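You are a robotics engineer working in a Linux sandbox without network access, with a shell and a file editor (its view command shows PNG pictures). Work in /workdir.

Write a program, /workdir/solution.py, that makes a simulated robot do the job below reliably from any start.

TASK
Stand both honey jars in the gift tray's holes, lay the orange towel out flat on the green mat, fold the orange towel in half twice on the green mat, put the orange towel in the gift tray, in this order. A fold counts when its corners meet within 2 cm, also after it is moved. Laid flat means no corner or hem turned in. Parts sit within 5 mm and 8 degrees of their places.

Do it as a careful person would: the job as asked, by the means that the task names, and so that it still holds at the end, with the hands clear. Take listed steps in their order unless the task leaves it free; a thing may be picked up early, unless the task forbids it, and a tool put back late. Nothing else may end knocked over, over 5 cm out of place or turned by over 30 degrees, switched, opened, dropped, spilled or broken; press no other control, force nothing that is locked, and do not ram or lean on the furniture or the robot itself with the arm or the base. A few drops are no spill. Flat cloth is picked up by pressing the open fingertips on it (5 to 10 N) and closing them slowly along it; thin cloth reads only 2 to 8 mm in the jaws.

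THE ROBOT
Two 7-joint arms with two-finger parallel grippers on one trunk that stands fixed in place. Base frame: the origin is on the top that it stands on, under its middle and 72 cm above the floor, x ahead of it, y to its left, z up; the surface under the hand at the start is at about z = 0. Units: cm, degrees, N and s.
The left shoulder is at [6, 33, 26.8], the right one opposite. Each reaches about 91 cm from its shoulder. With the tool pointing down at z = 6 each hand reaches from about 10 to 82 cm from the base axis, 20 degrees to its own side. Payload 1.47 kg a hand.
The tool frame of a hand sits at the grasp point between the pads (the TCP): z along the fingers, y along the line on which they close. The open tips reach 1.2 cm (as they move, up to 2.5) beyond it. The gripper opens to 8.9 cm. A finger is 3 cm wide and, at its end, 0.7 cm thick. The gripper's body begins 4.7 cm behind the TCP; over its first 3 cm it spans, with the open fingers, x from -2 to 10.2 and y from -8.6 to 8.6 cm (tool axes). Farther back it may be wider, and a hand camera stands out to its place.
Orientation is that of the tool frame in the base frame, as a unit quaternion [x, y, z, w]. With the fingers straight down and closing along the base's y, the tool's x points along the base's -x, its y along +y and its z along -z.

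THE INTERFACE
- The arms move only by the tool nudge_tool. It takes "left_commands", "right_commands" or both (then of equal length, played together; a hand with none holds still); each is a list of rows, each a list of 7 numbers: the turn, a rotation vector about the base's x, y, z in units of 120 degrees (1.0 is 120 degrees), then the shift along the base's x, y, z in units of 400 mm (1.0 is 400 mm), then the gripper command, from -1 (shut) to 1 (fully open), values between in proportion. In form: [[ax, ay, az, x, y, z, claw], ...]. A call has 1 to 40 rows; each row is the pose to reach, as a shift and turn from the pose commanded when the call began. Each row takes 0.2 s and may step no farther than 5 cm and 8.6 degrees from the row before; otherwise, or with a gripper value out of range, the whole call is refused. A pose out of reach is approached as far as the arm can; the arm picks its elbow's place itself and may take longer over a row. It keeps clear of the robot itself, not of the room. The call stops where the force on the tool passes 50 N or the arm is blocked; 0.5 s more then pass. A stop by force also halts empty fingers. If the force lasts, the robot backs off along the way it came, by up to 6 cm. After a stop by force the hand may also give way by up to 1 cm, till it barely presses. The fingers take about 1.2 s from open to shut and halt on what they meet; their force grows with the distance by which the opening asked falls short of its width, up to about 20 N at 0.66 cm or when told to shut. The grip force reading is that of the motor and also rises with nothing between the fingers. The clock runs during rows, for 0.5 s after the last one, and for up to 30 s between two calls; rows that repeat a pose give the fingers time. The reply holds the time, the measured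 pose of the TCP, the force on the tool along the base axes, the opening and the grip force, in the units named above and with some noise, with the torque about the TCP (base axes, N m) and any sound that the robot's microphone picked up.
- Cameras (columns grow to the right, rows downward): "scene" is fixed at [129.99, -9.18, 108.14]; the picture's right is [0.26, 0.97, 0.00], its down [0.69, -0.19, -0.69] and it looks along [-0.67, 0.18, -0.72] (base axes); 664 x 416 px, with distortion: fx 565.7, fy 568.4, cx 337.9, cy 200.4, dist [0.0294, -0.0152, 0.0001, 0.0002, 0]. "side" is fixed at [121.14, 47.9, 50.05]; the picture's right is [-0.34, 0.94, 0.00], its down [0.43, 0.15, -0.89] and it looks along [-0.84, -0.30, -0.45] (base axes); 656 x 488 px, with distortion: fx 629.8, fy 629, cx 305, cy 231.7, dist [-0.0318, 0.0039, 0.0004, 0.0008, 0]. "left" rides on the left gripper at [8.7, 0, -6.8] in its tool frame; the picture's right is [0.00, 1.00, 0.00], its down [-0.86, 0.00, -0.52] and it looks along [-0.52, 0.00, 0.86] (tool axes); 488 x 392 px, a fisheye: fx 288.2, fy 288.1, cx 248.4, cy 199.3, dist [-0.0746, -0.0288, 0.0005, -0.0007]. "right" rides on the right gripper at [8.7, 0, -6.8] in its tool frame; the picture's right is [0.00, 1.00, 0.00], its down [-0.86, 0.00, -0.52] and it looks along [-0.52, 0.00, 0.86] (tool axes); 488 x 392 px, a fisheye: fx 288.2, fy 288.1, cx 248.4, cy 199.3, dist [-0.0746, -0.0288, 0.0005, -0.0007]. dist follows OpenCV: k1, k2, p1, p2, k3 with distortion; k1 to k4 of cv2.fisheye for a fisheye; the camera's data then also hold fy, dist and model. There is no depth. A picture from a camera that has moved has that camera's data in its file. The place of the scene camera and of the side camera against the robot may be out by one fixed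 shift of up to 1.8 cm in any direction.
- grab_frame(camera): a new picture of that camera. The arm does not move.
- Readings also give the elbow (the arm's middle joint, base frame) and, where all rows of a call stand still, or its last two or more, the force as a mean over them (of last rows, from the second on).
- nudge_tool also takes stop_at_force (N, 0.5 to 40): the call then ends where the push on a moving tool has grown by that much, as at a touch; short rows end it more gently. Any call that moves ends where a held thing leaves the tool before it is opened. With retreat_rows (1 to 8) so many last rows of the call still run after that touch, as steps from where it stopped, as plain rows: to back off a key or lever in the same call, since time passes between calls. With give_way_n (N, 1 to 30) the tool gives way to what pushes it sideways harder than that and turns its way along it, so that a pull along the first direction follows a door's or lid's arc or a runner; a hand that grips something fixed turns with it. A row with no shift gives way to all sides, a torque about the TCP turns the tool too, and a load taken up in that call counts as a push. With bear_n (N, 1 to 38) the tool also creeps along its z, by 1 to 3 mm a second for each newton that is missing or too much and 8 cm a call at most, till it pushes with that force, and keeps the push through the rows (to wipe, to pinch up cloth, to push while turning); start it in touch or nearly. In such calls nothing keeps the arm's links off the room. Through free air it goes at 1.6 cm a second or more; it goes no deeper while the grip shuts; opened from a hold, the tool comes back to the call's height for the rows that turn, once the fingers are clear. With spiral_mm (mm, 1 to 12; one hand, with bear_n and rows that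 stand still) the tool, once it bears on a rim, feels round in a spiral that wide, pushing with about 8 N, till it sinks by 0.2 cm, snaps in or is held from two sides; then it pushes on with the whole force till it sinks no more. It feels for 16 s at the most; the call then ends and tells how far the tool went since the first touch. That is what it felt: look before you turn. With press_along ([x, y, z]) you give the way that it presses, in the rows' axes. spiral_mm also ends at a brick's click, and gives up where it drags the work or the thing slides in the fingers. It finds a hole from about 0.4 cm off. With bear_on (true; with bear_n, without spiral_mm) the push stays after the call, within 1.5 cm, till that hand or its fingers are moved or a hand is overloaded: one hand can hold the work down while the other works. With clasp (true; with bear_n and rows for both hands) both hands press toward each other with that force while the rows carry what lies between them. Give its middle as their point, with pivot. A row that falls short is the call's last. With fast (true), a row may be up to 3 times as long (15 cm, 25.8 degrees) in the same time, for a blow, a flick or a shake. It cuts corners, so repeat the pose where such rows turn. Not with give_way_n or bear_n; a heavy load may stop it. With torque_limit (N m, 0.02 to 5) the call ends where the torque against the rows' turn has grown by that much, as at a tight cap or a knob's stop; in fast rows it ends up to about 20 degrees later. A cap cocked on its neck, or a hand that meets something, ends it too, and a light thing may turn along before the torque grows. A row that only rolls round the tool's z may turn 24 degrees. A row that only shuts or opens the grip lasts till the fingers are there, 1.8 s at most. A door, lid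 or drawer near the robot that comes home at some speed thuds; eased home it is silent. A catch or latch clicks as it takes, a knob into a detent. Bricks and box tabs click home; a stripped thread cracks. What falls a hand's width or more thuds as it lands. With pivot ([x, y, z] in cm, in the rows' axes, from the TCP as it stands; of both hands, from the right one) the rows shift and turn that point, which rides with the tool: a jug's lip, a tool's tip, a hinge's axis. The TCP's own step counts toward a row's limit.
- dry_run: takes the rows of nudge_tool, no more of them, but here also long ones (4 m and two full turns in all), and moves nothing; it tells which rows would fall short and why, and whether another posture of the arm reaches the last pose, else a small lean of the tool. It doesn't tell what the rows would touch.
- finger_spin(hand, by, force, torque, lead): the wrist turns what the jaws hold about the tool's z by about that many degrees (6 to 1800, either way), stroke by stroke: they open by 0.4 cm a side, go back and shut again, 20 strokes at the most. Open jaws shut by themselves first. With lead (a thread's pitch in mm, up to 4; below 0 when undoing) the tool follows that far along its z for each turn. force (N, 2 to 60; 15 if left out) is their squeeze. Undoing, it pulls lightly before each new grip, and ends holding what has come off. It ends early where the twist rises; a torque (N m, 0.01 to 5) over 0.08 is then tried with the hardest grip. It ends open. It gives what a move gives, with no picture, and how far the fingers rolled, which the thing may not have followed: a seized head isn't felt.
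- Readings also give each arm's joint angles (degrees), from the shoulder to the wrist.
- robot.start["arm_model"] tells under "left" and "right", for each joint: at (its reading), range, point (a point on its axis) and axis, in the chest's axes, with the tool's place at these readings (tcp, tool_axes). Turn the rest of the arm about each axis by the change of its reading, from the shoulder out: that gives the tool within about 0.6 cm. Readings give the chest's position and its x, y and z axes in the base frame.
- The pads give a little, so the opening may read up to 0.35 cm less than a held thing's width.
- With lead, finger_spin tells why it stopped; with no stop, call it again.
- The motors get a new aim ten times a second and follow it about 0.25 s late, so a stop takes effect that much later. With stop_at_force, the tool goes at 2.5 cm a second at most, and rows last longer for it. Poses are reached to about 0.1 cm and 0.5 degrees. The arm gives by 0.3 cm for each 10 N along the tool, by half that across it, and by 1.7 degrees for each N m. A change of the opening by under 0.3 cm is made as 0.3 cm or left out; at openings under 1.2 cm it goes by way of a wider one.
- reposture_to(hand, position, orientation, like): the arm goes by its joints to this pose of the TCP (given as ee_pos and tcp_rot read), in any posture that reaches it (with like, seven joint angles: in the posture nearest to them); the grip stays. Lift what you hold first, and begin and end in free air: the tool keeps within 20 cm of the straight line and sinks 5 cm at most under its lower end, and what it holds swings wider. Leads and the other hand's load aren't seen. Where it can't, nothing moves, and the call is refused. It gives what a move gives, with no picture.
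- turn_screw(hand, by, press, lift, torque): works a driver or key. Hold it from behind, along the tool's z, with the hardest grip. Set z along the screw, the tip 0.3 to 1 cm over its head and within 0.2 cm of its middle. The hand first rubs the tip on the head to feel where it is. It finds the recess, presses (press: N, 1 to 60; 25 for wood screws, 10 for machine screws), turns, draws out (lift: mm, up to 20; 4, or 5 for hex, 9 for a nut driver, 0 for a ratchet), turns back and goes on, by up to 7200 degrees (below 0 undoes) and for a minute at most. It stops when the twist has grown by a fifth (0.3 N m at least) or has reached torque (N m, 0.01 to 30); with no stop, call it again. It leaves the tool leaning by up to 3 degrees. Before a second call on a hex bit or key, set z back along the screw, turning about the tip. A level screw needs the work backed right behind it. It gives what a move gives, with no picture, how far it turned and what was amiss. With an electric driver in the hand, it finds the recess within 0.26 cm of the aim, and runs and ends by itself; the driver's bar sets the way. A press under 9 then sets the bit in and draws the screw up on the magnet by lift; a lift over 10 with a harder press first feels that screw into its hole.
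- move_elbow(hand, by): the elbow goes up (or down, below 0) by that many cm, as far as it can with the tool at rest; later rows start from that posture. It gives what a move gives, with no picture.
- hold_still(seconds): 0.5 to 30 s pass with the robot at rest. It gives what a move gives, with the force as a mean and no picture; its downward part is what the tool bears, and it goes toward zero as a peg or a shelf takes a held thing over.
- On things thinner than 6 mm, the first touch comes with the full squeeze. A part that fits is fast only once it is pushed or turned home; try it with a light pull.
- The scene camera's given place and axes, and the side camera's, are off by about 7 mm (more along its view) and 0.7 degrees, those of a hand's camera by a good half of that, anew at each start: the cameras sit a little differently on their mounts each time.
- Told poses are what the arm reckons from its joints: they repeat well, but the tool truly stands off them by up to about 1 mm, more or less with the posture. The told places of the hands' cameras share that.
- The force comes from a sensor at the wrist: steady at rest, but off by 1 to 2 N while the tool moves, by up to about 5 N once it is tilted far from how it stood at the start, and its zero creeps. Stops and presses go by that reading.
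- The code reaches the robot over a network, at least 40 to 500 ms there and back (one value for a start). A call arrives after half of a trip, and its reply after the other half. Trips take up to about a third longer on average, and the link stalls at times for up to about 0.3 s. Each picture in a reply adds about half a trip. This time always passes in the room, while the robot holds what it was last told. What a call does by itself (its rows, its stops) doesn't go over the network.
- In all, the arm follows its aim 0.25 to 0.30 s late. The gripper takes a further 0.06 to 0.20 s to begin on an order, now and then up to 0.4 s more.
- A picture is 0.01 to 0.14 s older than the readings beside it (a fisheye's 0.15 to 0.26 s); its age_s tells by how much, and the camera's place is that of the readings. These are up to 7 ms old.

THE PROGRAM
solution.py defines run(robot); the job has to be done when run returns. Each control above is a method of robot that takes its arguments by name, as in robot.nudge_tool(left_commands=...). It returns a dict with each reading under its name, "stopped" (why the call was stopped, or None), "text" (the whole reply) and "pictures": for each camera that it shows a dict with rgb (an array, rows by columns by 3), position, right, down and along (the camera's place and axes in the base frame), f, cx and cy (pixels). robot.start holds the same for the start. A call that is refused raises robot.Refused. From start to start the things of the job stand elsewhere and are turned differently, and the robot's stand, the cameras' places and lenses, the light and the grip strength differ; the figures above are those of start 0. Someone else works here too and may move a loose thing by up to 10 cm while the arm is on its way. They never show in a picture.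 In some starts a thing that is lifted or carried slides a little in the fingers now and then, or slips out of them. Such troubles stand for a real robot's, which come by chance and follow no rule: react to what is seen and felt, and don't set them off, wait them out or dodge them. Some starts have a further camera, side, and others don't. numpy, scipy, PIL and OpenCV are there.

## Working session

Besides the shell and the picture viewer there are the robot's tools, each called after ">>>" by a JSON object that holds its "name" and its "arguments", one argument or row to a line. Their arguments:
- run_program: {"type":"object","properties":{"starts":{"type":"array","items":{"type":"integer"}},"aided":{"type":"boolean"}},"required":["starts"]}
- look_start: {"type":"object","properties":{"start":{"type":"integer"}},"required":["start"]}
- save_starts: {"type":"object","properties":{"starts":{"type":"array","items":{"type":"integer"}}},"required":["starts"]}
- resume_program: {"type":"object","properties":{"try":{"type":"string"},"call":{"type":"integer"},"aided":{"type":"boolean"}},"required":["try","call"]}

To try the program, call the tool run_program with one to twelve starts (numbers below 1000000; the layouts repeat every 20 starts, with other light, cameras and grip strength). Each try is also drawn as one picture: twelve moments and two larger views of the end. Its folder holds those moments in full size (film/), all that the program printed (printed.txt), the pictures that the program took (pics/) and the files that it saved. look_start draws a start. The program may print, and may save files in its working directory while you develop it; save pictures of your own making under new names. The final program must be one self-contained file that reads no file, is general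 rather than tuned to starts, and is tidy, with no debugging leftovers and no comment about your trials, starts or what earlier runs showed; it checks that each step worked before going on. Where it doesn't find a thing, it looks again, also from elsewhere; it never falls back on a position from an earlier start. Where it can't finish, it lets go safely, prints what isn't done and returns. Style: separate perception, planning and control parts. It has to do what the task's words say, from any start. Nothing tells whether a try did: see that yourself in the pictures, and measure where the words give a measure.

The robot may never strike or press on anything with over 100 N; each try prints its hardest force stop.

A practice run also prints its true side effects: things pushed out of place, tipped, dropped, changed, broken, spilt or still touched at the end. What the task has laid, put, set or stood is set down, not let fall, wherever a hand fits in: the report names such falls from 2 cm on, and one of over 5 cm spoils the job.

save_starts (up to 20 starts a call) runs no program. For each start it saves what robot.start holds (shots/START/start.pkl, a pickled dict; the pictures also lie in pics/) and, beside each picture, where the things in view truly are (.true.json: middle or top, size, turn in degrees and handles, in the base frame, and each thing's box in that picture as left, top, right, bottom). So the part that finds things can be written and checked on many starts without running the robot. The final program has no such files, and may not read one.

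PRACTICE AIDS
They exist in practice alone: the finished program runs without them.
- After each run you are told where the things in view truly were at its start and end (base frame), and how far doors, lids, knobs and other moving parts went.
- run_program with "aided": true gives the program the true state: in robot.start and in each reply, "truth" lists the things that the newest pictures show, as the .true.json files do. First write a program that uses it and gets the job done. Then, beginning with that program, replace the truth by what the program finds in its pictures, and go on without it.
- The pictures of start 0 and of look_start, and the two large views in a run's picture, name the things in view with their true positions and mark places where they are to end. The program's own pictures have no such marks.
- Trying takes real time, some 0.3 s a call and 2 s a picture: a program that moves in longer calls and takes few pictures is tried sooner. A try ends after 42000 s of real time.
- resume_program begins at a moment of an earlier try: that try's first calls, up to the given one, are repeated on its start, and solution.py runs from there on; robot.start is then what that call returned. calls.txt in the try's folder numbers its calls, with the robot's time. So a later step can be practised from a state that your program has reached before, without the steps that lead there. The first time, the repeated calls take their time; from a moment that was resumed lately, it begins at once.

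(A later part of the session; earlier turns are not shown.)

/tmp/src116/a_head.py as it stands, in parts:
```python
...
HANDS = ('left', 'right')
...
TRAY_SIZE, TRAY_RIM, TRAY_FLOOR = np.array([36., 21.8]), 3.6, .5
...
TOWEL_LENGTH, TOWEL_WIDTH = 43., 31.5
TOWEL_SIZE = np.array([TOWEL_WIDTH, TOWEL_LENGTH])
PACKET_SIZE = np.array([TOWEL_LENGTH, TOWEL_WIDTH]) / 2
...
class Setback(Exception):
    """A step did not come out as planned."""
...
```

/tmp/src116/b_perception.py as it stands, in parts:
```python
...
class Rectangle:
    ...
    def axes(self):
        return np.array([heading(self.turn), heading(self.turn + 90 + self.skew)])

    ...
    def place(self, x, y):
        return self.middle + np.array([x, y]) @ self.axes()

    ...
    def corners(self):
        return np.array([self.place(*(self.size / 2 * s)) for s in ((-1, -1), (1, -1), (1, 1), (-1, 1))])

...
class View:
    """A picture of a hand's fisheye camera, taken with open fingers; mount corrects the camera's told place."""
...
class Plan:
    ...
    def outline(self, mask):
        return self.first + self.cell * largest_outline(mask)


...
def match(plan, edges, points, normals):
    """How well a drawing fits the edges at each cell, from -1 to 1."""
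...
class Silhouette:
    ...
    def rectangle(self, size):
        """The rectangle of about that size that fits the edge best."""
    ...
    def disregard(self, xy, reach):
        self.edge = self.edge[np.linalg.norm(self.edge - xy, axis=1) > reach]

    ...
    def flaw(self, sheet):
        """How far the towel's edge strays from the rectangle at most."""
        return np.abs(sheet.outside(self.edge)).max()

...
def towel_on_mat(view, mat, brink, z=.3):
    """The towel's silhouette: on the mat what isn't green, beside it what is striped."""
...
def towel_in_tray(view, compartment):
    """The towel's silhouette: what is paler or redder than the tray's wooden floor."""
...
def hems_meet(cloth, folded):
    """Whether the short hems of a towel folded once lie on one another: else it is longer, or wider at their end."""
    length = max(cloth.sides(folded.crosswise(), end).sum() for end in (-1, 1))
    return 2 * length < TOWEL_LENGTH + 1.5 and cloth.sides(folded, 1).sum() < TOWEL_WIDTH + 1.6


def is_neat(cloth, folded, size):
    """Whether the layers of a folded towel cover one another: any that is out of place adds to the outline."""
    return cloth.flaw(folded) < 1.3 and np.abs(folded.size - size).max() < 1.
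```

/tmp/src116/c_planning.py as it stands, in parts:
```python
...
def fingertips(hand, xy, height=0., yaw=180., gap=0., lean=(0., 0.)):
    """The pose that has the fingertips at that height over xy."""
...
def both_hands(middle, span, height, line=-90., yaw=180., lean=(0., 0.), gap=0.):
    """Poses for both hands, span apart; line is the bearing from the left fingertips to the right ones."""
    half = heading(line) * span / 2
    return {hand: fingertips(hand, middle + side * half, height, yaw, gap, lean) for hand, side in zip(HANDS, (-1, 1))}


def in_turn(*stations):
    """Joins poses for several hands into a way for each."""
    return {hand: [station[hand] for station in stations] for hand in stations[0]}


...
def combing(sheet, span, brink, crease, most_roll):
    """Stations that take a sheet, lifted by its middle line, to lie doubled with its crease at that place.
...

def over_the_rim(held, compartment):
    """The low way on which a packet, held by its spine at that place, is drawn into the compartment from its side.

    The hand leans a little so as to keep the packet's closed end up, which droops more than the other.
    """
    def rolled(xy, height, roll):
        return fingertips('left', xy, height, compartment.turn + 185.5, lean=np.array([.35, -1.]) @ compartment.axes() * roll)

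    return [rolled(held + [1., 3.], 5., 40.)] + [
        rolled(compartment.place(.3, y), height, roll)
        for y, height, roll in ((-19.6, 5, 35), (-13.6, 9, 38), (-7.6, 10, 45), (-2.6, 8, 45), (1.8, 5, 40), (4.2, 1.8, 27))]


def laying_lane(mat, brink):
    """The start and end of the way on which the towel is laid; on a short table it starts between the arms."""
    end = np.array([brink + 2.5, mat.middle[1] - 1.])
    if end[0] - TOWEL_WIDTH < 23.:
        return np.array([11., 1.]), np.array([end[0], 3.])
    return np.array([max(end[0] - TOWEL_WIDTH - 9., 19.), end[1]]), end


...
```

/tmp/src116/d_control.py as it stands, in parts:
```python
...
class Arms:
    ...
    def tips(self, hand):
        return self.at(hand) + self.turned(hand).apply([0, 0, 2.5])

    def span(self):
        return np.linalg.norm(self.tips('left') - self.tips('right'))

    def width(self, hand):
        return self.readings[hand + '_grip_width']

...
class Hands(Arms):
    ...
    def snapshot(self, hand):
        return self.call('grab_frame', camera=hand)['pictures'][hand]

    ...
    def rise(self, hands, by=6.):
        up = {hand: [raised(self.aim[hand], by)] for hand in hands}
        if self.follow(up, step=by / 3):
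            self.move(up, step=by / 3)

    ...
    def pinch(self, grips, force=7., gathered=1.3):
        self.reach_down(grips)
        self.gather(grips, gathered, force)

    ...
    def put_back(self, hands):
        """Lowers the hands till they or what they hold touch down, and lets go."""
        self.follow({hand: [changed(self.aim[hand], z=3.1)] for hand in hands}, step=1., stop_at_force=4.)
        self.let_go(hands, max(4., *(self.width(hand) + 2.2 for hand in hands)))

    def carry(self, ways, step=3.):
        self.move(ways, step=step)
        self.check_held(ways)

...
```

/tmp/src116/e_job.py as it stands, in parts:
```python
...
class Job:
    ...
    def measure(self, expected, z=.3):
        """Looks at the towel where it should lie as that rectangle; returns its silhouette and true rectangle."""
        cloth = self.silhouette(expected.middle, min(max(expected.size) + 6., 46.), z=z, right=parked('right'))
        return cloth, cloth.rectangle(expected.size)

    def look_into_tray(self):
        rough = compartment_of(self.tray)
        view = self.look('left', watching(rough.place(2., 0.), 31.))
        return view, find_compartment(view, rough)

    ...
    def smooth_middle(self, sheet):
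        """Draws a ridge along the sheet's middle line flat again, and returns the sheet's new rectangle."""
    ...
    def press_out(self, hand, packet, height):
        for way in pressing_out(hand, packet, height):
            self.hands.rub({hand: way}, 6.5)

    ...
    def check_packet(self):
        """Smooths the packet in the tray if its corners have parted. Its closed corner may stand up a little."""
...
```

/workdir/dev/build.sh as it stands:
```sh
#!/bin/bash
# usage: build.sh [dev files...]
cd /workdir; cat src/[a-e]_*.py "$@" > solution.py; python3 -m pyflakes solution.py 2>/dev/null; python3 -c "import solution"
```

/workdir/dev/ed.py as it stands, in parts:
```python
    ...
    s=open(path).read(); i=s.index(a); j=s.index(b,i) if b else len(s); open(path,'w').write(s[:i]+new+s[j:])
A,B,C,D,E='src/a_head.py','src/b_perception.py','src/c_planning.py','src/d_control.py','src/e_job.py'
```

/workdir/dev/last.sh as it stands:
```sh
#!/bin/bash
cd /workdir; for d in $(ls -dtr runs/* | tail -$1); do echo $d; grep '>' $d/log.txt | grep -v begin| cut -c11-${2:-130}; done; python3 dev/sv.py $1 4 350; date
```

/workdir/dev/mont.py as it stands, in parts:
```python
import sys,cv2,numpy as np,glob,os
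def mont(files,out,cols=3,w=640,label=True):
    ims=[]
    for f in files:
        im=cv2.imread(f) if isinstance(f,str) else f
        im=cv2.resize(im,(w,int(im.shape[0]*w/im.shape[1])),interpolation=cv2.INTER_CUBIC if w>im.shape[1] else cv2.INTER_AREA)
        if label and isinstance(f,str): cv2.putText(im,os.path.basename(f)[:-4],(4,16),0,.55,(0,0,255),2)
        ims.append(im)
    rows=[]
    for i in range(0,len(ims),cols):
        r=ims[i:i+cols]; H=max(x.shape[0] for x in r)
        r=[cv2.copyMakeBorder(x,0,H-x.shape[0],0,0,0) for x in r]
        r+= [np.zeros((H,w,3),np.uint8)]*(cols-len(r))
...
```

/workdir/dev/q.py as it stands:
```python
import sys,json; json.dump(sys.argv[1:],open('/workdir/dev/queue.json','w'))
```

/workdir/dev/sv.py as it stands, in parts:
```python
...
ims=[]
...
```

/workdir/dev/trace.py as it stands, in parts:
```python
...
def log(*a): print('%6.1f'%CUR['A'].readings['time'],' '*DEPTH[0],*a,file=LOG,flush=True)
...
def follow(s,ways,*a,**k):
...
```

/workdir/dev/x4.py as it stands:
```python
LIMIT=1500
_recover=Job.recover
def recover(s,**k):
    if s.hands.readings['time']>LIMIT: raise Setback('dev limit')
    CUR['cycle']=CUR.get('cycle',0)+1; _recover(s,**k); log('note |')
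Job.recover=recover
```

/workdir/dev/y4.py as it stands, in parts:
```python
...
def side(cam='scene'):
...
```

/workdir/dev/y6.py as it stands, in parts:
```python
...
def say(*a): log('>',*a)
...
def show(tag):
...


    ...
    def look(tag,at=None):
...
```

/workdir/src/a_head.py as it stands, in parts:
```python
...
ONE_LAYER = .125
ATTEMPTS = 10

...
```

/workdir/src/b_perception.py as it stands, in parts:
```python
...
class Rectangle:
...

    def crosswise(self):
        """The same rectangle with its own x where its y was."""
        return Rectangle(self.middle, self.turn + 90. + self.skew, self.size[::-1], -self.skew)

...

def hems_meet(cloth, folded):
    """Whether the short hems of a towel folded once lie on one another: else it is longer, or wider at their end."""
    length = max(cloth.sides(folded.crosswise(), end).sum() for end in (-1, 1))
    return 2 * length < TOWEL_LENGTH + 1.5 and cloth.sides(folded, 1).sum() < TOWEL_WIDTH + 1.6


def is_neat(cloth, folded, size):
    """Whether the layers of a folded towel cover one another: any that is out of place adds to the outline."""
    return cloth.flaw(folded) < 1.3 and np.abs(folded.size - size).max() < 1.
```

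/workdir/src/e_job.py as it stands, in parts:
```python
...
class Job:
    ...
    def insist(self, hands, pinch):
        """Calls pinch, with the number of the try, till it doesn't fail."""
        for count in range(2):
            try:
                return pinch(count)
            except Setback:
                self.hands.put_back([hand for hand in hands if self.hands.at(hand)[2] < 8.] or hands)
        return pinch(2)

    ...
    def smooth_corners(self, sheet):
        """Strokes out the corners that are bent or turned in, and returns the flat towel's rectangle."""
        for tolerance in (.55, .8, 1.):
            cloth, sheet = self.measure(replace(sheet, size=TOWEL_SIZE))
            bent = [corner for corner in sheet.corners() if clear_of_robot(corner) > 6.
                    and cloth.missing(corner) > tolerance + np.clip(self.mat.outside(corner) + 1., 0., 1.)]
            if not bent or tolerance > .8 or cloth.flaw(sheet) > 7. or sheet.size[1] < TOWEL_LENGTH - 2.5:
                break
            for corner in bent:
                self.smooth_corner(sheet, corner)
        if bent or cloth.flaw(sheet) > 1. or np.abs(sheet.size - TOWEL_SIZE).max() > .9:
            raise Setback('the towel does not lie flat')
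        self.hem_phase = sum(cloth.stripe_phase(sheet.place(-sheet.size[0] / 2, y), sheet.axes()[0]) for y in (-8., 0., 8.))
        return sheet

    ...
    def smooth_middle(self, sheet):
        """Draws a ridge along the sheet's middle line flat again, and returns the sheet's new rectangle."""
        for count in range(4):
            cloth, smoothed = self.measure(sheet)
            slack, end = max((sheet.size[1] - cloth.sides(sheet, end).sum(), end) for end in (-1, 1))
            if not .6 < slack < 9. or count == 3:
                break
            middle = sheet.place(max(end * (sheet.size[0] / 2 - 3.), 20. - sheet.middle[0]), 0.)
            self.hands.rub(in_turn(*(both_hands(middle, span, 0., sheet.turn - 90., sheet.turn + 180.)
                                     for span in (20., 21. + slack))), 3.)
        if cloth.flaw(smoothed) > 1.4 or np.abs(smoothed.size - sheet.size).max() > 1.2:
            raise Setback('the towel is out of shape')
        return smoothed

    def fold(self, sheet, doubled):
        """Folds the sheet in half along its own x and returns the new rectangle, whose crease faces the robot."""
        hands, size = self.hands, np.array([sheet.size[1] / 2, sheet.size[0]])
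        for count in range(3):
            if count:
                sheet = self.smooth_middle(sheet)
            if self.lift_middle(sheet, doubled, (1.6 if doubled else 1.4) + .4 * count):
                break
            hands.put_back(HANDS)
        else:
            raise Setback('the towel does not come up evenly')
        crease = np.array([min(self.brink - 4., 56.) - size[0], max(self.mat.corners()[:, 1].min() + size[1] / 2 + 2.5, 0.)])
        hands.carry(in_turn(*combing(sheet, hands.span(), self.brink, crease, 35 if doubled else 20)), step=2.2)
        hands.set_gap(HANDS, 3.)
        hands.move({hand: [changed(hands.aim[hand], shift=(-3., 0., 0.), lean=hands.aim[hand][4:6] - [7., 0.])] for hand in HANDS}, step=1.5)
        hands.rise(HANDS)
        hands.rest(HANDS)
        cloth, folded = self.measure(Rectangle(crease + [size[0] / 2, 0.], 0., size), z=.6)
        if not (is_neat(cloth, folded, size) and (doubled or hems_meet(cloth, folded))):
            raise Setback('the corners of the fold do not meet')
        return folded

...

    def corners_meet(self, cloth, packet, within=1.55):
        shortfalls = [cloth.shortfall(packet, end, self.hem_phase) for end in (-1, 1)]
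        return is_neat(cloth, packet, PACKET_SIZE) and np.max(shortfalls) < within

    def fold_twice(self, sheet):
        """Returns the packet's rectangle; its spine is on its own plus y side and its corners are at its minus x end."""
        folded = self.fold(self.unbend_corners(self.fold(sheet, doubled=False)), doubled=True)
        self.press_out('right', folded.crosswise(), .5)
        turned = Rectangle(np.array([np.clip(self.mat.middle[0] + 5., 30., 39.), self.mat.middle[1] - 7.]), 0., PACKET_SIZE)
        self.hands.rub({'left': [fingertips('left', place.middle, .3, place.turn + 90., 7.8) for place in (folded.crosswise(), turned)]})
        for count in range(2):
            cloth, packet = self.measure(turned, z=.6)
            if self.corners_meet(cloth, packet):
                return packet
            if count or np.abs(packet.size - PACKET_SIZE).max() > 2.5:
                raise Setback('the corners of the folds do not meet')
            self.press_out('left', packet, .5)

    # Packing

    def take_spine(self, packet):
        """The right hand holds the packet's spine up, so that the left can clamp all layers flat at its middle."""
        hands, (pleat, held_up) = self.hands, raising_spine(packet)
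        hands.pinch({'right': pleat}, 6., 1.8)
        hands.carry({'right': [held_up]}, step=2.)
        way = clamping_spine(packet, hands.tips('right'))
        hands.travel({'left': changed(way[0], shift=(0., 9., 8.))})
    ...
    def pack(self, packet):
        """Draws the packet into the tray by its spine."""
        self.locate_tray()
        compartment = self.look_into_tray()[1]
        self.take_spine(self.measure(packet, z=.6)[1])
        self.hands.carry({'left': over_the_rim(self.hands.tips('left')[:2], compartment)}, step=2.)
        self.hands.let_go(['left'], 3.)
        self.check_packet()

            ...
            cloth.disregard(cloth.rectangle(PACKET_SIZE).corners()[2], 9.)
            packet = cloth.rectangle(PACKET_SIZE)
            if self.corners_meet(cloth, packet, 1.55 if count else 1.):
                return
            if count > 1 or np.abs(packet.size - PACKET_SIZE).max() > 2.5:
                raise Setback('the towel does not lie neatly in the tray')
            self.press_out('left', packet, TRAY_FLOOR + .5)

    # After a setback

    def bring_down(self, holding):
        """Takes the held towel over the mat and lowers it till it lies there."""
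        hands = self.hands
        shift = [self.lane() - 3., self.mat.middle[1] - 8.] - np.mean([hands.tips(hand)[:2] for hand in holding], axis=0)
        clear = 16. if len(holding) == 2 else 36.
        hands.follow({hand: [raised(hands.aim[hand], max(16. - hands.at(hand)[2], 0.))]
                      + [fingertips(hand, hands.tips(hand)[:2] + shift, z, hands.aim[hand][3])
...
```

```bash
cd /workdir; cat > dev/lm.py <<'E'
"""lm.py RUN.. : tries at lifting the middle line"""
exec(open('/workdir/dev/lib.py').read())
import re
for run in sys.argv[1:]:
  for f in sorted(glob.glob(f'/workdir/runs/{run}_start*/log.txt')):
    sides=[]; n=0
    for l in open(f):
        w=l.split()
        if len(w)<2: continue
        if w[1]=='spread': print('\n'+f.split('start')[1][:3],w[0][:-2].rjust(4),end=' '); n=0
        if w[1]=='gather' or w[1]=='!!': sides=[]
        if w[1]=='sides': sides.append(','.join(re.findall(r'-?\d+\.?\d*',l.split('sides')[1])))
        if w[1]=='lift_middle' and (n or w[2]!='True'): print(('F1' if not n else '')+w[2][0],'/'.join(re.findall(r' w(-?[\d.]+)',l)),'<%s>'%' '.join(sides),end=' | ')
        if w[1]=='fold': n+=1
        if w[1]=='!!' and w[2] in('fold','smooth_middle','fold_twice'): print('!!',w[2],end=' ')
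E
python3 dev/lm.py 114 117
```

```text
140  438 T 0.46/0.49 <12.9,13.1 13.1,12.5> | 
141  377 T 0.44/0.56 <12.9,12.1 13.,12.1> | !! fold_twice 
143  367 T 0.36/0.43 <12.8,12.7 13.2,12.7> | 
144  397 T 0.39/0.64 <11.8,11.9 12.8,12.7> | 
146  319 T 0.39/0.48 <12.9,12.2 11.9,11.9> | !! fold_twice 
146  903 T 0.48/0.48 <13.,12.7 12.7,12.5> | 
149  392 F 0.44/1.20 <13.5,12.4 13.9,13.4> | F 0.40/1.20 <13.9,13.2 13.7,13.7> | F 0.40/1.20 <12.9,12.8 14.,14.> | !! fold 
150  443 T 0.35/0.45 <12.9,12.5 13.1,12.7> | 
151  369 T 0.37/0.51 <13.,12.3 12.9,12.9> | 
154  345 T 0.43/0.43 <13.1,12.8 13.2,12.2> | 
158  385 T 0.45/0.40 <12.8,12.5 12.1,12.8> | 
160  367 T 0.43/0.49 <12.8,11.6 13.,12.5> | 
162  432 F 0.43/0.29 <13.7,12.6 13.7,14.6> | F 0.43/1.21 <13.1,13. 14.,13.> | F 0.43/1.21 <13.,11.8 13.8,13.1> | !! fold 
162 1144 F 0.36/0.29 <13.5,12.5 13.9,14.> | T 0.49/0.36 <13.7,12.4 13.2,13.3> | !! fold 
162 1775 T 0.40/0.49 <13.1,12.3 13.,12.6> | 
165  373 F 0.41/1.20 <13.8,12.8 14.,12.7> | T 0.41/0.41 <13.7,13.2 12.2,12.5> | 
167  398 T 0.52/0.48 <13.,12.4 13.2,12.9> | 
167  983 T 0.40/0.48 <11.3,12.2 12.4,12.6> | !! fold 
168  392 T 0.36/0.47 <12.7,12.6 12.6,12.6> | 
169  957 T 0.39/0.45 <12.8,12.9 12.6,13.> | 
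172  654 T 0.35/0.45 <12.7,13.1 12.6,12.9> | 
173  737 F 0.47/0.29 <13.1,13.4 13.9,13.8> | T 0.44/0.36 <12.9,13.7 12.2,12.3> | !! fold 
173 1236 F 0.36/0.29 <13.3,12.8 13.9,14.> | T 0.40/0.40 <12.7,12.9 12.2,12.9> | !! fold_twice 
173 1773 T 0.40/0.61 <13.2,13.2 13.1,13.> | 
175  343 F 0.36/1.20 <13.8,12.2 13.9,13.> | F 0.41/1.20 <13.,11.4 13.9,12.8> | F 0.43/1.20 <13.4,13.4 13.7,12.9> | !! fold 
175 1597 T 0.36/0.48 <12.6,11.3 12.5,13.1> | 
176  394 F 0.41/0.22 <14.6,12.4 13.,14.1> | F 0.44/1.26 <14.,12.6 13.8,12.9> | T 0.44/0.44 <13.6,12.4 12.8,12.8> | 
177  361 T 0.40/0.64 <13.2,12.2 13.4,13.5> | 
179  872 T 0.41/0.41 <13.1,12.8 12.7,12.8> | 
179 1629 F 0.32/0.27 <11.8,13.4 13.5,13.6> | F 0.27/0.27 <13.5,13. 11.9,13.2> | T 0.35/0.51 <11.3,10.8 12.2,12.9> | 
```

```bash
cd /workdir; cat > dev/sp.py <<'E'
"""sp.py RUN.. : one line per cycle, spreading part only"""
import subprocess,sys,re
for run in sys.argv[1:]:
    for l in subprocess.run(['python3','dev/s.py',run],capture_output=True,text=True).stdout.splitlines():
        m=re.match(r'(\d+):',l)
        if m: s=m.group(1)
        l=re.split(r' sq-?\d',l)[0]+(' OK' if 'SPREAD' in l else '')
        l=re.sub(r'^.*?(?= t\d+| w\d+)','',l,1); l=re.sub(r' t\d+| R[lr]| keep|stop\(.*?\)@\d+|\[3\d\.\dx|END.*','',l); l=re.sub(r'@\d+\]',']',l)
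        l=l.replace('!!gather:the fingers are empty','E').replace('!!spread:does not lie flat','NF').replace('!!take_long_hem:hold a long hem','NH').replace('!!spread:did not open out','NO')
        l=re.sub(r'E@\d+','E',l); print(s,re.sub(r' +',' ',re.sub(r' w[\d/]+','',l)))
E
python3 dev/sp.py 117; cat dev/lay.py
```

```text
160  tr S47 S39 42.7 f0.5 o0.86] 43.1 f0.6 o0.99] iron iron 43.2 f0.4 o1.00] 43.6 f0.3 o1.00] OK
162  tr S45 S40 42.8 f0.6 o0.87] 43.2 f0.4 o0.99] iron 43.2 f0.4 o0.99] 43.5 f0.4 o1.00] OK
162  tr tr tr tr !!take_long_hem:not get opposite corners@932 
162  S47 S36 42.6 f1.5 o0.82] 43.2 f1.4 o0.99] iron iron 43.4 f0.8 o1.00] iron 43.5 f0.7 o0.99] OK
162  S39 tr tr tr S41 S38 42.8 f0.8 o0.82] 43.1 f0.6 o0.99] iron iron 43.2 f0.4 o0.99] 43.4 f0.4 o0.98] OK
165  tr S44 S38 42.6 f0.5 o0.90] 43.1 f0.7 o0.99] iron 43.2 f0.4 o0.99] 43.6 f0.4 o1.00] OK
167  E tr S47 S36 43.0 f1.0 o0.84] 43.0 f0.9 o0.97] iron iron 43.0 f0.8 o0.97] iron 43.0 f0.8 o0.97] 43.5 f0.4 o0.99] OK
167  tr S47 S35 [21.1x43.0 f0.2 o0.87] 43.1 f0.8 o0.98] iron 43.1 f0.8 o0.98] iron 43.2 f0.7 o0.99] 43.3 f0.6 o0.99] OK
167  tr tr S47 S38 43.0 f0.4 o0.83] 43.2 f2.1 o0.97] iron 43.1 f2.2 o0.97] iron 43.2 f2.2 o0.97] NF@1402 
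167  S47 S38 43.0 f0.8 o0.78] 43.0 f1.3 o0.97] iron 43.1 f1.3 o0.98] NF@1586 
168  E tr !!take_long_hem:the fingers are empty@217 
168  S47 S35 [20.3x42.4 f1.7 o0.82] 43.2 f1.2 o0.99] iron 43.2 f0.4 o0.99] 43.5 f0.4 o1.00] OK
169  tr E S45 S34 38.2 f2.1 o0.83] 38.9 f0.9 o0.88] NF@373 
169  tr S41 S30 NH@556 
169  S45 S35 37.1 f0.5 o0.76] 39.5 f1.4 o0.90] NF@686 
169  tr S47 S37 41.0 f1.7 o0.86] 42.6 f5.0 o0.94] iron iron 43.0 f1.6 o0.99] iron 43.2 f0.8 o0.99] OK
169  tr S43 E S36 42.3 f2.2 o0.88] 43.0 f2.7 o0.97] iron 43.2 f2.8 o0.96] iron 43.0 f0.9 o0.94] NF@1540 
172  tr E S46 S36 35.3 f1.9 o0.77] NO@304 
172  tr tr S46 E S35 [21.0x42.2 f1.0 o0.84] 43.2 f1.3 o1.00] iron iron iron 43.0 f0.5 o0.98] 43.0 f0.4 o0.98] OK
173  tr S45 S42 NH@251 
173  tr tr S47 S37 42.4 f0.8 o0.80] 43.2 f1.2 o0.99] iron 43.4 f0.9 o0.99] iron 43.3 f1.0 o0.98] NF@518 
173  S47 S38 43.0 f1.3 o0.87] 43.1 f1.3 o0.98] iron iron 43.3 f0.6 o0.98] 43.2 f0.4 o0.98] OK
173  tr tr S45 E S33 [21.9x42.3 f1.0 o0.85] 43.1 f1.2 o0.98] iron iron 43.4 f0.4 o1.00] 43.4 f0.3 o0.98] OK
173  tr S47 S37 43.0 f0.8 o0.88] 43.1 f1.4 o0.97] iron iron iron 43.3 f0.4 o0.98] 43.4 f0.3 o0.97] OK
175  tr S47 S39 42.3 f0.7 o0.88] 43.2 f0.6 o0.99] iron 43.3 f0.3 o0.99] 43.5 f0.3 o0.98] OK
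175  E S47 S23 NH@744 
175  S42 S38 [16.9x36.4 f1.8 o0.49] NO@844 
175  tr S42 S35 42.9 f0.9 o0.81] 43.3 f1.0 o0.98] iron iron iron 43.3 f1.6 o0.97] iron 43.4 f1.7 o0.97] NF@1111 
175  S43 S36 [21.7x31.6 f2.5 o0.50] NO@1248 
175  tr S38 tr tr S47 S38 42.8 f0.5 o0.84] 43.2 f0.8 o1.00] iron 43.1 f0.4 o0.99] OK
176  tr S44 S37 [21.3x43.0 f0.7 o0.76] 43.2 f0.9 o0.97] iron iron 43.3 f0.9 o0.98] 43.5 f0.5 o0.99] OK
177  E tr S46 S37 43.0 f0.9 o0.87] 43.2 f0.7 o0.98] iron 43.2 f0.6 o0.98] 43.6 f0.7 o0.99] OK
179  tr S41 S37 37.5 f0.4 o0.72] 38.8 f2.1 o0.89] NF@297 
179  S42 S37 38.1 f1.1 o0.46] NO@427 
179  tr tr S35 tr S45 S36 39.6 f1.2 o0.72] 41.1 f1.3 o0.93] iron iron iron iron 43.0 f1.4 o0.92] iron iron 43.0 f0.4 o0.98] 43.0 f0.4 o0.99] OK
179  tr tr S42 S32 !!spread:where it should be@1398 
179  tr S41 S38 42.6 f1.0 o0.83] 42.6 f1.3 o0.97] iron iron 43.0 f0.4 o0.97] 43.2 f0.4 o0.97] OK
"""lay.py RUN... : corners at the end of the lay (relative to brink / lane) and what came of it"""
import sys,glob,json,numpy as np
np.set_printoptions(precision=1,suppress=True,linewidth=200)
for run in sys.argv[1:]:
  for f in sorted(glob.glob(f'/workdir/runs/{run}_start*/data.jsonl')):
    R=[json.loads(l) for l in open(f)]
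    for i,r in enumerate(R):
        L,Rt=(np.array(r['tips'][h]) for h in ('left','right'))
        if r['tag']=='carry' and r['C'] and L[2]<1.5 and Rt[2]<1.5 and L[0]>46 and abs(L[0]-Rt[0])<1 and L[1]-Rt[1]>30:
            o=(L+Rt)/2*[1,1,0]-[2.5,0,0]; C=np.array(r['C'])-o; k=np.argsort(C[:,0]); k=[*sorted(k[:2],key=lambda j:C[j,1]),*sorted(k[2:],key=lambda j:C[j,1])]
            n=[q for q in R[i+1:i+3] if q['tag']=='rect']; P=np.array(R[i-1]['C'])-np.mean(list(R[i-1]['tips'].values()),0)*[1,1,0]
            print(run,f.split('start')[1][:3],int(r['t']),'x%.0f S%.0f'%(o[0],L[1]-Rt[1]),'hang',*[str(P[j]).replace(' ',',') for j in k[:2]],'end',*[str(C[j]).replace(' ',',') for j in k],'->',*['o%.2f near%.0f'%(q['open'],np.sort(np.array(q['C'])[:,0])[:2].mean()-o[0]) for q in n] or ['FELL'])/workdir/dev/sp.py:8: DeprecationWarning: 'count' is passed as positional argument
  l=re.sub(r'^.*?(?= t\d+| w\d+)','',l,1); l=re.sub(r' t\d+| R[lr]| keep|stop\(.*?\)@\d+|\[3\d\.\dx|END.*','',l); l=re.sub(r'@\d+\]',']',l)
```

```bash
cd /workdir; awk '$1>497 && $1<540' runs/114_start141/log.txt | grep -v "sides\|flaw" | cut -c1-190; awk '$1>1133.5 && $1<1158' runs/117_start179/log.txt | grep "stroke" | cut -c1-190
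```

```text
 498.1    rectangle R([46.  -0.2] -1.5 [16.2 22.1] 0.9)
 498.1   fold R([46.  -0.2] -1.5 [16.2 22.1] 0.9) l[41.1,0.1,18.8] w8.88 r[31.0,-51.2,28.0] w8.88 C[[53.6,-10.6,0.1],[52.8,-11.4,0.9],[53.9,-10.8,0.6],[53.8,-10.5,0.4]] o0.27 top2.1 d[1.4,1.
 517.2    stroke  l[31.0,51.1,28.0] w8.88 r[43.0,-9.2,7.9] w7.44 C[[54.1,-10.4,0.1],[51.2,-12.1,1.3],[54.4,-10.6,1.1],[54.3,-10.3,0.4]] o0.26 top6.2 d[3.6,3.5,0.8,0.4,1.1,3.7] m[46.5,-0.4]
 529.1    stroke  l[31.0,51.1,28.0] w8.88 r[47.8,-9.4,7.8] w8.00 C[[54.3,-10.3,0.1],[51.6,-12.3,0.3],[54.6,-10.5,1.1],[54.5,-10.3,0.4]] o0.27 top2.1 d[3.4,3.6,0.7,0.4,1.1,3.5] m[46.3,-0.5]
 529.1   press_out  l[31.0,51.1,28.0] w8.88 r[47.8,-9.4,7.8] w8.00 C[[54.3,-10.3,0.1],[51.6,-12.3,0.3],[54.6,-10.5,1.1],[54.5,-10.3,0.4]] o0.27 top2.1 d[3.4,3.6,0.7,0.4,1.1,3.5] m[46.3,-0.5]
 533.7   reposture right [ 43 -66 -48 134 -44  99  10]
1145.1    stroke  l[30.2,55.1,8.4] w7.53 r[47.4,-6.0,22.2] w3.97 C[[28.9,44.6,0.6],[29.0,45.0,2.2],[28.8,44.2,1.3],[28.9,44.3,1.0]] o0.22 top5.3 d[1.7,1.2,0.3,0.5,0.8,1.4] m[38.0,52.4]
1155.2    stroke  l[30.5,50.2,8.4] w7.97 r[47.4,-6.0,22.2] w3.97 C[[28.9,44.4,0.6],[29.1,43.7,7.4],[29.1,43.9,2.2],[29.0,44.1,1.0]] o0.22 top7.4 d[6.8,5.2,1.2,0.5,1.7,6.4] m[37.9,52.0]
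```

```bash
cd /workdir; cat dev/ed.py; python3 - <<'E'
import re
def sub(f,a,b):
    s=open(f).read(); assert s.count(a)==1,(s.count(a),a); open(f,'w').write(s.replace(a,b))
A,B,C,D,E=['src/'+n+'.py' for n in('a_head','b_perception','c_planning','d_control','e_job')]
sub(A,'ATTEMPTS = 10','ATTEMPTS = 16')
s=open(C).read(); a=s.index('def over_the_rim'); b=s.index('def laying_lane')
open(C,'w').write(s[:a]+'''def over_the_rim(held, compartment):
    """The low way on which a packet, held by its spine at that place, is drawn into the compartment from its side.

    Its closed end droops more than the other, so the hand tilts that end up and draws it out as it touches down.
    """
    def station(xy, height, tilt, roll):
        return fingertips('left', xy, height, compartment.turn + 183., lean=np.array([tilt, -roll]) @ compartment.axes())

    return [station(held + [1., 3.], 5., 14., 40.)] + [
        station(compartment.place(x, y), *rest)
        for x, y, *rest in ((0., -19.6, 5., 12., 35.), (0., -13.6, 9., 13., 38.), (.3, -7.6, 10., 16., 45.),
                            (.8, -2.6, 8., 14., 45.), (1.1, 1.7, 5., 12., 40.), (-.2, 4., 1.8, 18., 27.))]


'''+s[b:])
s=open(B).read(); a=s.index('def hems_meet')
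open(B,'w').write(s[:a]+'''def hems_meet(cloth, folded):
    """Whether the layers of a towel folded once cover one another: else it is longer, or wider at its open end."""
    length = max(cloth.sides(folded.crosswise(), end).sum() for end in (-1, 1))
    return (cloth.flaw(folded) < 1.3 and folded.has_size((TOWEL_LENGTH / 2, TOWEL_WIDTH), 1.)
            and 2 * length < TOWEL_LENGTH + 1.5 and cloth.sides(folded, 1).sum() < TOWEL_WIDTH + 1.6)


def parting(cloth, packet, hem_phase):
    """About how far apart a packet's corners lie: a layer may end short of the open side, and stick out of the outline."""
    shortfall = np.max([cloth.shortfall(packet, end, hem_phase) for end in (-1, 1)])
    return np.hypot(shortfall, 1.5 * cloth.flaw(packet))
''')
sub(B,'''    def crosswise(self):''','''    def has_size(self, size, tolerance):
        return np.abs(self.size - size).max() < tolerance

    def crosswise(self):''')
sub(E,"np.abs(sheet.size - TOWEL_SIZE).max() > .9","not sheet.has_size(TOWEL_SIZE, .9)")
sub(E,"np.abs(smoothed.size - sheet.size).max() > 1.2","not smoothed.has_size(sheet.size, 1.2)")
sub(E,"if not (is_neat(cloth, folded, size) and (doubled or hems_meet(cloth, folded))):","if not (folded.has_size(size, 1.8) if doubled else hems_meet(cloth, folded)):")
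s=open(E).read(); a=s.index('    def corners_meet'); b=s.index('    def fold_twice')
open(E,'w').write(s[:a]+'''    def make_corners_meet(self, look, height):
        """Smooths the packet that look shows till its corners meet, and returns its rectangle."""
        for tolerance in (1.3, 1.55, 1.7):
            cloth, packet = look()
            if parting(cloth, packet, self.hem_phase) < tolerance and packet.has_size(PACKET_SIZE, 1.):
                return packet
            if tolerance > 1.6 or not packet.has_size(PACKET_SIZE, 1.8):
                raise Setback('the corners of the folds do not meet')
            self.press_out('left', packet, height)

'''+s[b:])
s=open(E).read(); a=s.index('        for count in range(2):\n            cloth, packet = self.measure(turned'); b=s.index('    # Packing')
open(E,'w').write(s[:a]+'''        return self.make_corners_meet(lambda: self.measure(turned, z=.6), .5)

'''+s[b:])
s=open(E).read(); a=s.index('        self.check_packet()'); b=s.index('    # After a setback')
open(E,'w').write(s[:a]+'''        self.make_corners_meet(self.packet_in_tray, TRAY_FLOOR + .5)

    def packet_in_tray(self):
        """The packed towel's silhouette and rectangle, apart from its closed corner, which may stand up a little."""
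        cloth = towel_in_tray(*self.look_into_tray())
        cloth.disregard(cloth.rectangle(PACKET_SIZE).corners()[2], 9.)
        return cloth, cloth.rectangle(PACKET_SIZE)

'''+s[b:])
E
grep -n "is_neat\|corners_meet" src/*.py; sed -n 150,165p runs/114_start149/calls.txt;  awk '$1>440 && $1<500' runs/114_start149/log.txt | cut -c1-100
```

```text
def sub(path,old,new,cnt=1):
    s=open(path).read(); assert s.count(old)>=1,(path,old[:60]); open(path,'w').write(s.replace(old,new,cnt))
def cut(path,a,b,new):
    s=open(path).read(); i=s.index(a); j=s.index(b,i) if b else len(s); open(path,'w').write(s[:i]+new+s[j:])
A,B,C,D,E='src/a_head.py','src/b_perception.py','src/c_planning.py','src/d_control.py','src/e_job.py'
src/e_job.py:398:    def make_corners_meet(self, look, height):
src/e_job.py:414:        return self.make_corners_meet(lambda: self.measure(turned, z=.6), .5)
src/e_job.py:440:        self.make_corners_meet(self.packet_in_tray, TRAY_FLOOR + .5)
150 456.0 s reposture_to
151 457.9 s reposture_to
152 462.3 s nudge_tool
153 462.6 s grab_frame
154 467.4 s nudge_tool
155 470.3 s nudge_tool
156 478.1 s nudge_tool
157 479.6 s nudge_tool
158 484.3 s nudge_tool
159 484.6 s grab_frame
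160 490.2 s nudge_tool
161 493.1 s nudge_tool
162 502.9 s nudge_tool
163 504.9 s nudge_tool
164 506.6 s nudge_tool
165 508.3 s nudge_tool
 454.5    reposture left [ 17 -46 -39 137 -27  83  -8]
 456.0    reposture right [ 30 -55 -45 136 -35  89   1]
 462.3    rectangle R([38.3  8.2] 0.7 [21.5 31.7] -0.3)
 462.3    flaw 0.18
 462.3    sides [10.8 10.9]
 462.3    sides [10.8 10.9]
 462.3    sides [16.  15.9]
 462.3   fold R([38.3  8.2] 0.7 [21.5 31.7] -0.3) l[33.0,8.0,28.7] w8.88 r[31.1,-51.1,28.1] w8.84 C[
 479.6    stroke  l[47.2,22.4,8.2] w4.68 r[47.4,-5.9,8.3] w4.76 C[[49.2,-8.2,1.0],[49.3,23.5,0.3],[4
 484.3    rectangle R([38.7  8.1] 0.2 [21.4 31.7] -0.0)
 484.3   unbend_corners R([38.7  8.1] 0.2 [21.4 31.7] -0.0) l[31.3,8.1,29.1] w8.88 r[31.0,-51.2,28.0
```

```bash
cd /workdir; cat >> dev/y6.py <<'E'
def seq(R,tries):
    for k,(gap,force,inset,off,*more) in enumerate(tries):
        if k: R=J.smooth_middle(R)
        G=both_hands(R.middle+[0,off],R.size[0]-2*inset,0.,R.turn,180.+R.turn+(more or [0])[0],gap=gap)
        try: H.pinch(G,force); H.rise(HANDS,3.)
        except Setback as e: say(e)
        sd=[towel_on_mat(View(H.snapshot(h),J.mounts[h]),J.mat,J.brink).sides(R,e) for h,e in zip(HANDS,(-1,1))]
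        say((gap,force,inset,off,*more),'w %.2f %.2f'%(H.width('left'),H.width('right')),*sd); H.put_back(HANDS)
E
dev/build.sh dev/trace.py dev/y6.py; python3 dev/q.py "restore('114_start149');seq(F1(),[(5.6,11,1.6,0),(6.5,11,2,0),(5.6,11,2,0),(4.7,11,2,0),(5.6,11,2,0),(5.6,11,3,0),(5.6,8,2,0)])"
```

```text
(no output)
```

>>> {"name": "resume_program", "arguments": {
  "try": "114_start149",
  "call": 159,
  "aided": true
}}

```text
start 149: the program ran to its end; ended at 937 s after 158 calls; force stops 0; side effects: none; picture: runs/135_start149/film.png
truly, at the start (base frame, cm): little honey jar middle [31.9, 21.9, 3.8], turned 71.0 degrees; little honey jar middle [35.3, 31.6, 3.8], turned 54.0 degrees; orange towel middle [39.5, -17.0, 2.1], its own corners [[28.7, -26.2, 0.6], [30.3, -17.8, 0.1], [51.4, -11.7, 0.7], [35.2, -21.2, 5.6]], 20% lying open; green mat top [30.0, 15.5, 0.0], turned 90.0 degrees; gift tray top [37.5, 53.0, 0.5], turned 90.0 degrees; gift tray middle [34.0, 53.0, 1.8], turned 90.0 degrees
truly, at the end (base frame, cm): little honey jar middle [19.7, 60.1, 4.3], turned 157.0 degrees; little honey jar middle [19.6, 46.0, 4.3], turned 70.0 degrees; orange towel middle [37.5, 8.1, 0.6], its own corners [[48.0, -4.6, 1.1], [48.2, 19.6, 0.2], [47.0, 21.7, 0.5], [48.1, -4.0, 0.2]], 42% lying open; green mat top [30.0, 15.5, 0.0], turned 90.0 degrees; gift tray top [37.5, 53.0, 0.5], turned 90.0 degrees
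```

```bash
cd /workdir; dev/last.sh 1 110
```

```text
runs/135_start149
(5.6, 11, 1.6, 0) w 0.48 1.20 [12.9 13. ] [13.7 13. ]
(6.5, 11, 2, 0) w 0.40 1.24 [11.1 10.9] [13.4 12.5]
(5.6, 11, 2, 0) w 0.40 1.16 [13.  12.8] [13.9 13.8]
(4.7, 11, 2, 0) w 0.44 1.20 [12.9 12.8] [13.9 13.4]
(5.6, 11, 2, 0) w 0.44 1.20 [12.8 11.6] [13.8 13.5]
(5.6, 11, 3, 0) w 1.08 1.20 [13.3 13.1] [13.9 13.7]
(5.6, 8, 2, 0) w 0.44 1.12 [13.  13.6] [13.5 13.4]
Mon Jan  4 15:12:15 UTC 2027
```

```bash
cd /workdir; cat >> dev/y6.py <<'E'
def unjam(R,roll=25.):
    G=both_hands(R.middle,R.size[0]-3.2,0.,R.turn,180.+R.turn,gap=5.6); H.pinch(G,11.); w=lambda t:say(t,'w %.2f %.2f'%(H.width('left'),H.width('right'))); w('pinched')
    if roll:
        a=H.aim['right'].copy(); T=H.tips('right')
        for r in (roll,-roll): H.follow({'right':[fingertips('right',T[:2],1.,a[3],0.,np.array([0.,r]))]*2}); w('rolled')
        H.follow({'right':[a]})
    H.rise(HANDS,3.); w('up'); say(*[towel_on_mat(View(H.snapshot(h),J.mounts[h]),J.mat,J.brink).sides(R,e) for h,e in zip(HANDS,(-1,1))]); show('up')
    size=np.array([R.size[1]/2,R.size[0]]); crease=np.array([min(J.brink-4.,56.)-size[0],max(J.mat.corners()[:,1].min()+size[1]/2+2.5,0.)])
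    H.carry(in_turn(*combing(R,H.span(),J.brink,crease,35)),step=2.2); show('laid'); H.put_back(HANDS); show('free')
E
dev/build.sh dev/trace.py dev/y6.py; python3 dev/q.py "restore('114_start149');unjam(F1(),0.)" "restore('114_start149');unjam(F1(),25.)"
```

```text
(no output)
```

>>> {"name": "resume_program", "arguments": {
  "try": "114_start149",
  "call": 159,
  "aided": true
}}

```text
start 149: the program ran to its end; ended at 528 s after 16 calls; force stops 0; side effects: none; picture: runs/136_start149/film.png
truly, at the start (base frame, cm): little honey jar middle [31.9, 21.9, 3.8], turned 71.0 degrees; little honey jar middle [35.3, 31.6, 3.8], turned 54.0 degrees; orange towel middle [39.5, -17.0, 2.1], its own corners [[28.7, -26.2, 0.6], [30.3, -17.8, 0.1], [51.4, -11.7, 0.7], [35.2, -21.2, 5.6]], 20% lying open; green mat top [30.0, 15.5, 0.0], turned 90.0 degrees; gift tray top [37.5, 53.0, 0.5], turned 90.0 degrees; gift tray middle [34.0, 53.0, 1.8], turned 90.0 degrees
truly, at the end (base frame, cm): little honey jar middle [19.7, 60.1, 4.3], turned 157.0 degrees; little honey jar middle [19.6, 46.0, 4.3], turned 70.0 degrees; orange towel middle [43.2, 6.0, 0.9], its own corners [[49.1, -6.8, 0.1], [47.3, -8.4, 0.2], [57.5, 9.2, -0.5], [48.6, 4.2, 0.1]], 33% lying open; green mat top [30.0, 15.5, 0.0], turned 90.0 degrees; gift tray top [37.5, 53.0, 0.5], turned 90.0 degrees; gift tray middle [34.0, 53.0, 1.8], turned 90.0 degrees
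```

>>> {"name": "resume_program", "arguments": {
  "try": "114_start149",
  "call": 159,
  "aided": true
}}

```text
start 149: the program ran to its end; ended at 539 s after 19 calls; force stops 0; side effects: none; picture: runs/137_start149/film.png
truly, at the start (base frame, cm): little honey jar middle [31.9, 21.9, 3.8], turned 71.0 degrees; little honey jar middle [35.3, 31.6, 3.8], turned 54.0 degrees; orange towel middle [39.5, -17.0, 2.1], its own corners [[28.7, -26.2, 0.6], [30.3, -17.8, 0.1], [51.4, -11.7, 0.7], [35.2, -21.2, 5.6]], 20% lying open; green mat top [30.0, 15.5, 0.0], turned 90.0 degrees; gift tray top [37.5, 53.0, 0.5], turned 90.0 degrees; gift tray middle [34.0, 53.0, 1.8], turned 90.0 degrees
truly, at the end (base frame, cm): little honey jar middle [19.7, 60.1, 4.3], turned 157.0 degrees; little honey jar middle [19.6, 46.0, 4.3], turned 70.0 degrees; orange towel middle [43.3, 6.4, 0.7], its own corners [[49.1, -7.2, 0.1], [47.3, -8.2, 0.2], [57.8, 10.1, 0.5], [56.5, 11.6, -0.8]], 34% lying open; green mat top [30.0, 15.5, 0.0], turned 90.0 degrees; gift tray top [37.5, 53.0, 0.5], turned 90.0 degrees; gift tray middle [34.0, 53.0, 1.8], turned 90.0 degrees
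```

```bash
cd /workdir; dev/last.sh 2 150
```

```text
runs/136_start149
pinched w 0.40 1.20
up w 0.40 1.20
[13.1 13.2] [13.9 13. ]
up spread 25.7 at [49.6 -4.5] [[-0.2,-0.5,1.1],[0.5,23.9,0.3],[-0.1,25.2,0.3],[0.0,0.0,0.1]] w 0.40 1.20
laid spread 20.3 at [48.6  4.2] [[0.5,-11.0,0.1],[-1.3,-12.6,0.2],[8.8,5.0,-0.5],[0.0,0.0,0.1]] w 0.36 1.12
free spread 20.4 at [48.6  4.2] [[0.5,-11.0,0.1],[-1.3,-12.6,0.2],[8.9,5.0,-0.5],[0.0,0.0,0.1]] w 3.96 4.04
runs/137_start149
pinched w 0.48 1.20
rolled w 0.48 1.20
rolled w 0.48 1.20
up w 0.48 1.20
[13.  13.5] [13.8 13.2]
up spread 25.8 at [49.6 -4.5] [[-0.2,-0.4,1.0],[0.4,24.0,0.3],[-0.1,25.4,0.3],[0.0,0.0,0.1]] w 0.48 1.20
laid spread 21.9 at [56.6 11.6] [[-7.5,-18.8,0.1],[-9.3,-19.8,0.2],[1.2,-1.4,0.5],[0.0,0.0,-0.7]] w 0.44 1.08
free spread 21.9 at [56.5 11.6] [[-7.4,-18.8,0.1],[-9.2,-19.8,0.2],[1.3,-1.5,0.5],[0.0,0.0,-0.8]] w 4.04 4.00
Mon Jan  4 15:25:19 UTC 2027
```

```bash
cd /workdir; sed -i 's/^LIMIT=.*/LIMIT=700/' dev/x4.py; dev/build.sh dev/trace.py dev/x4.py; cp -r src /tmp/src138
```

```text
(no output)
```

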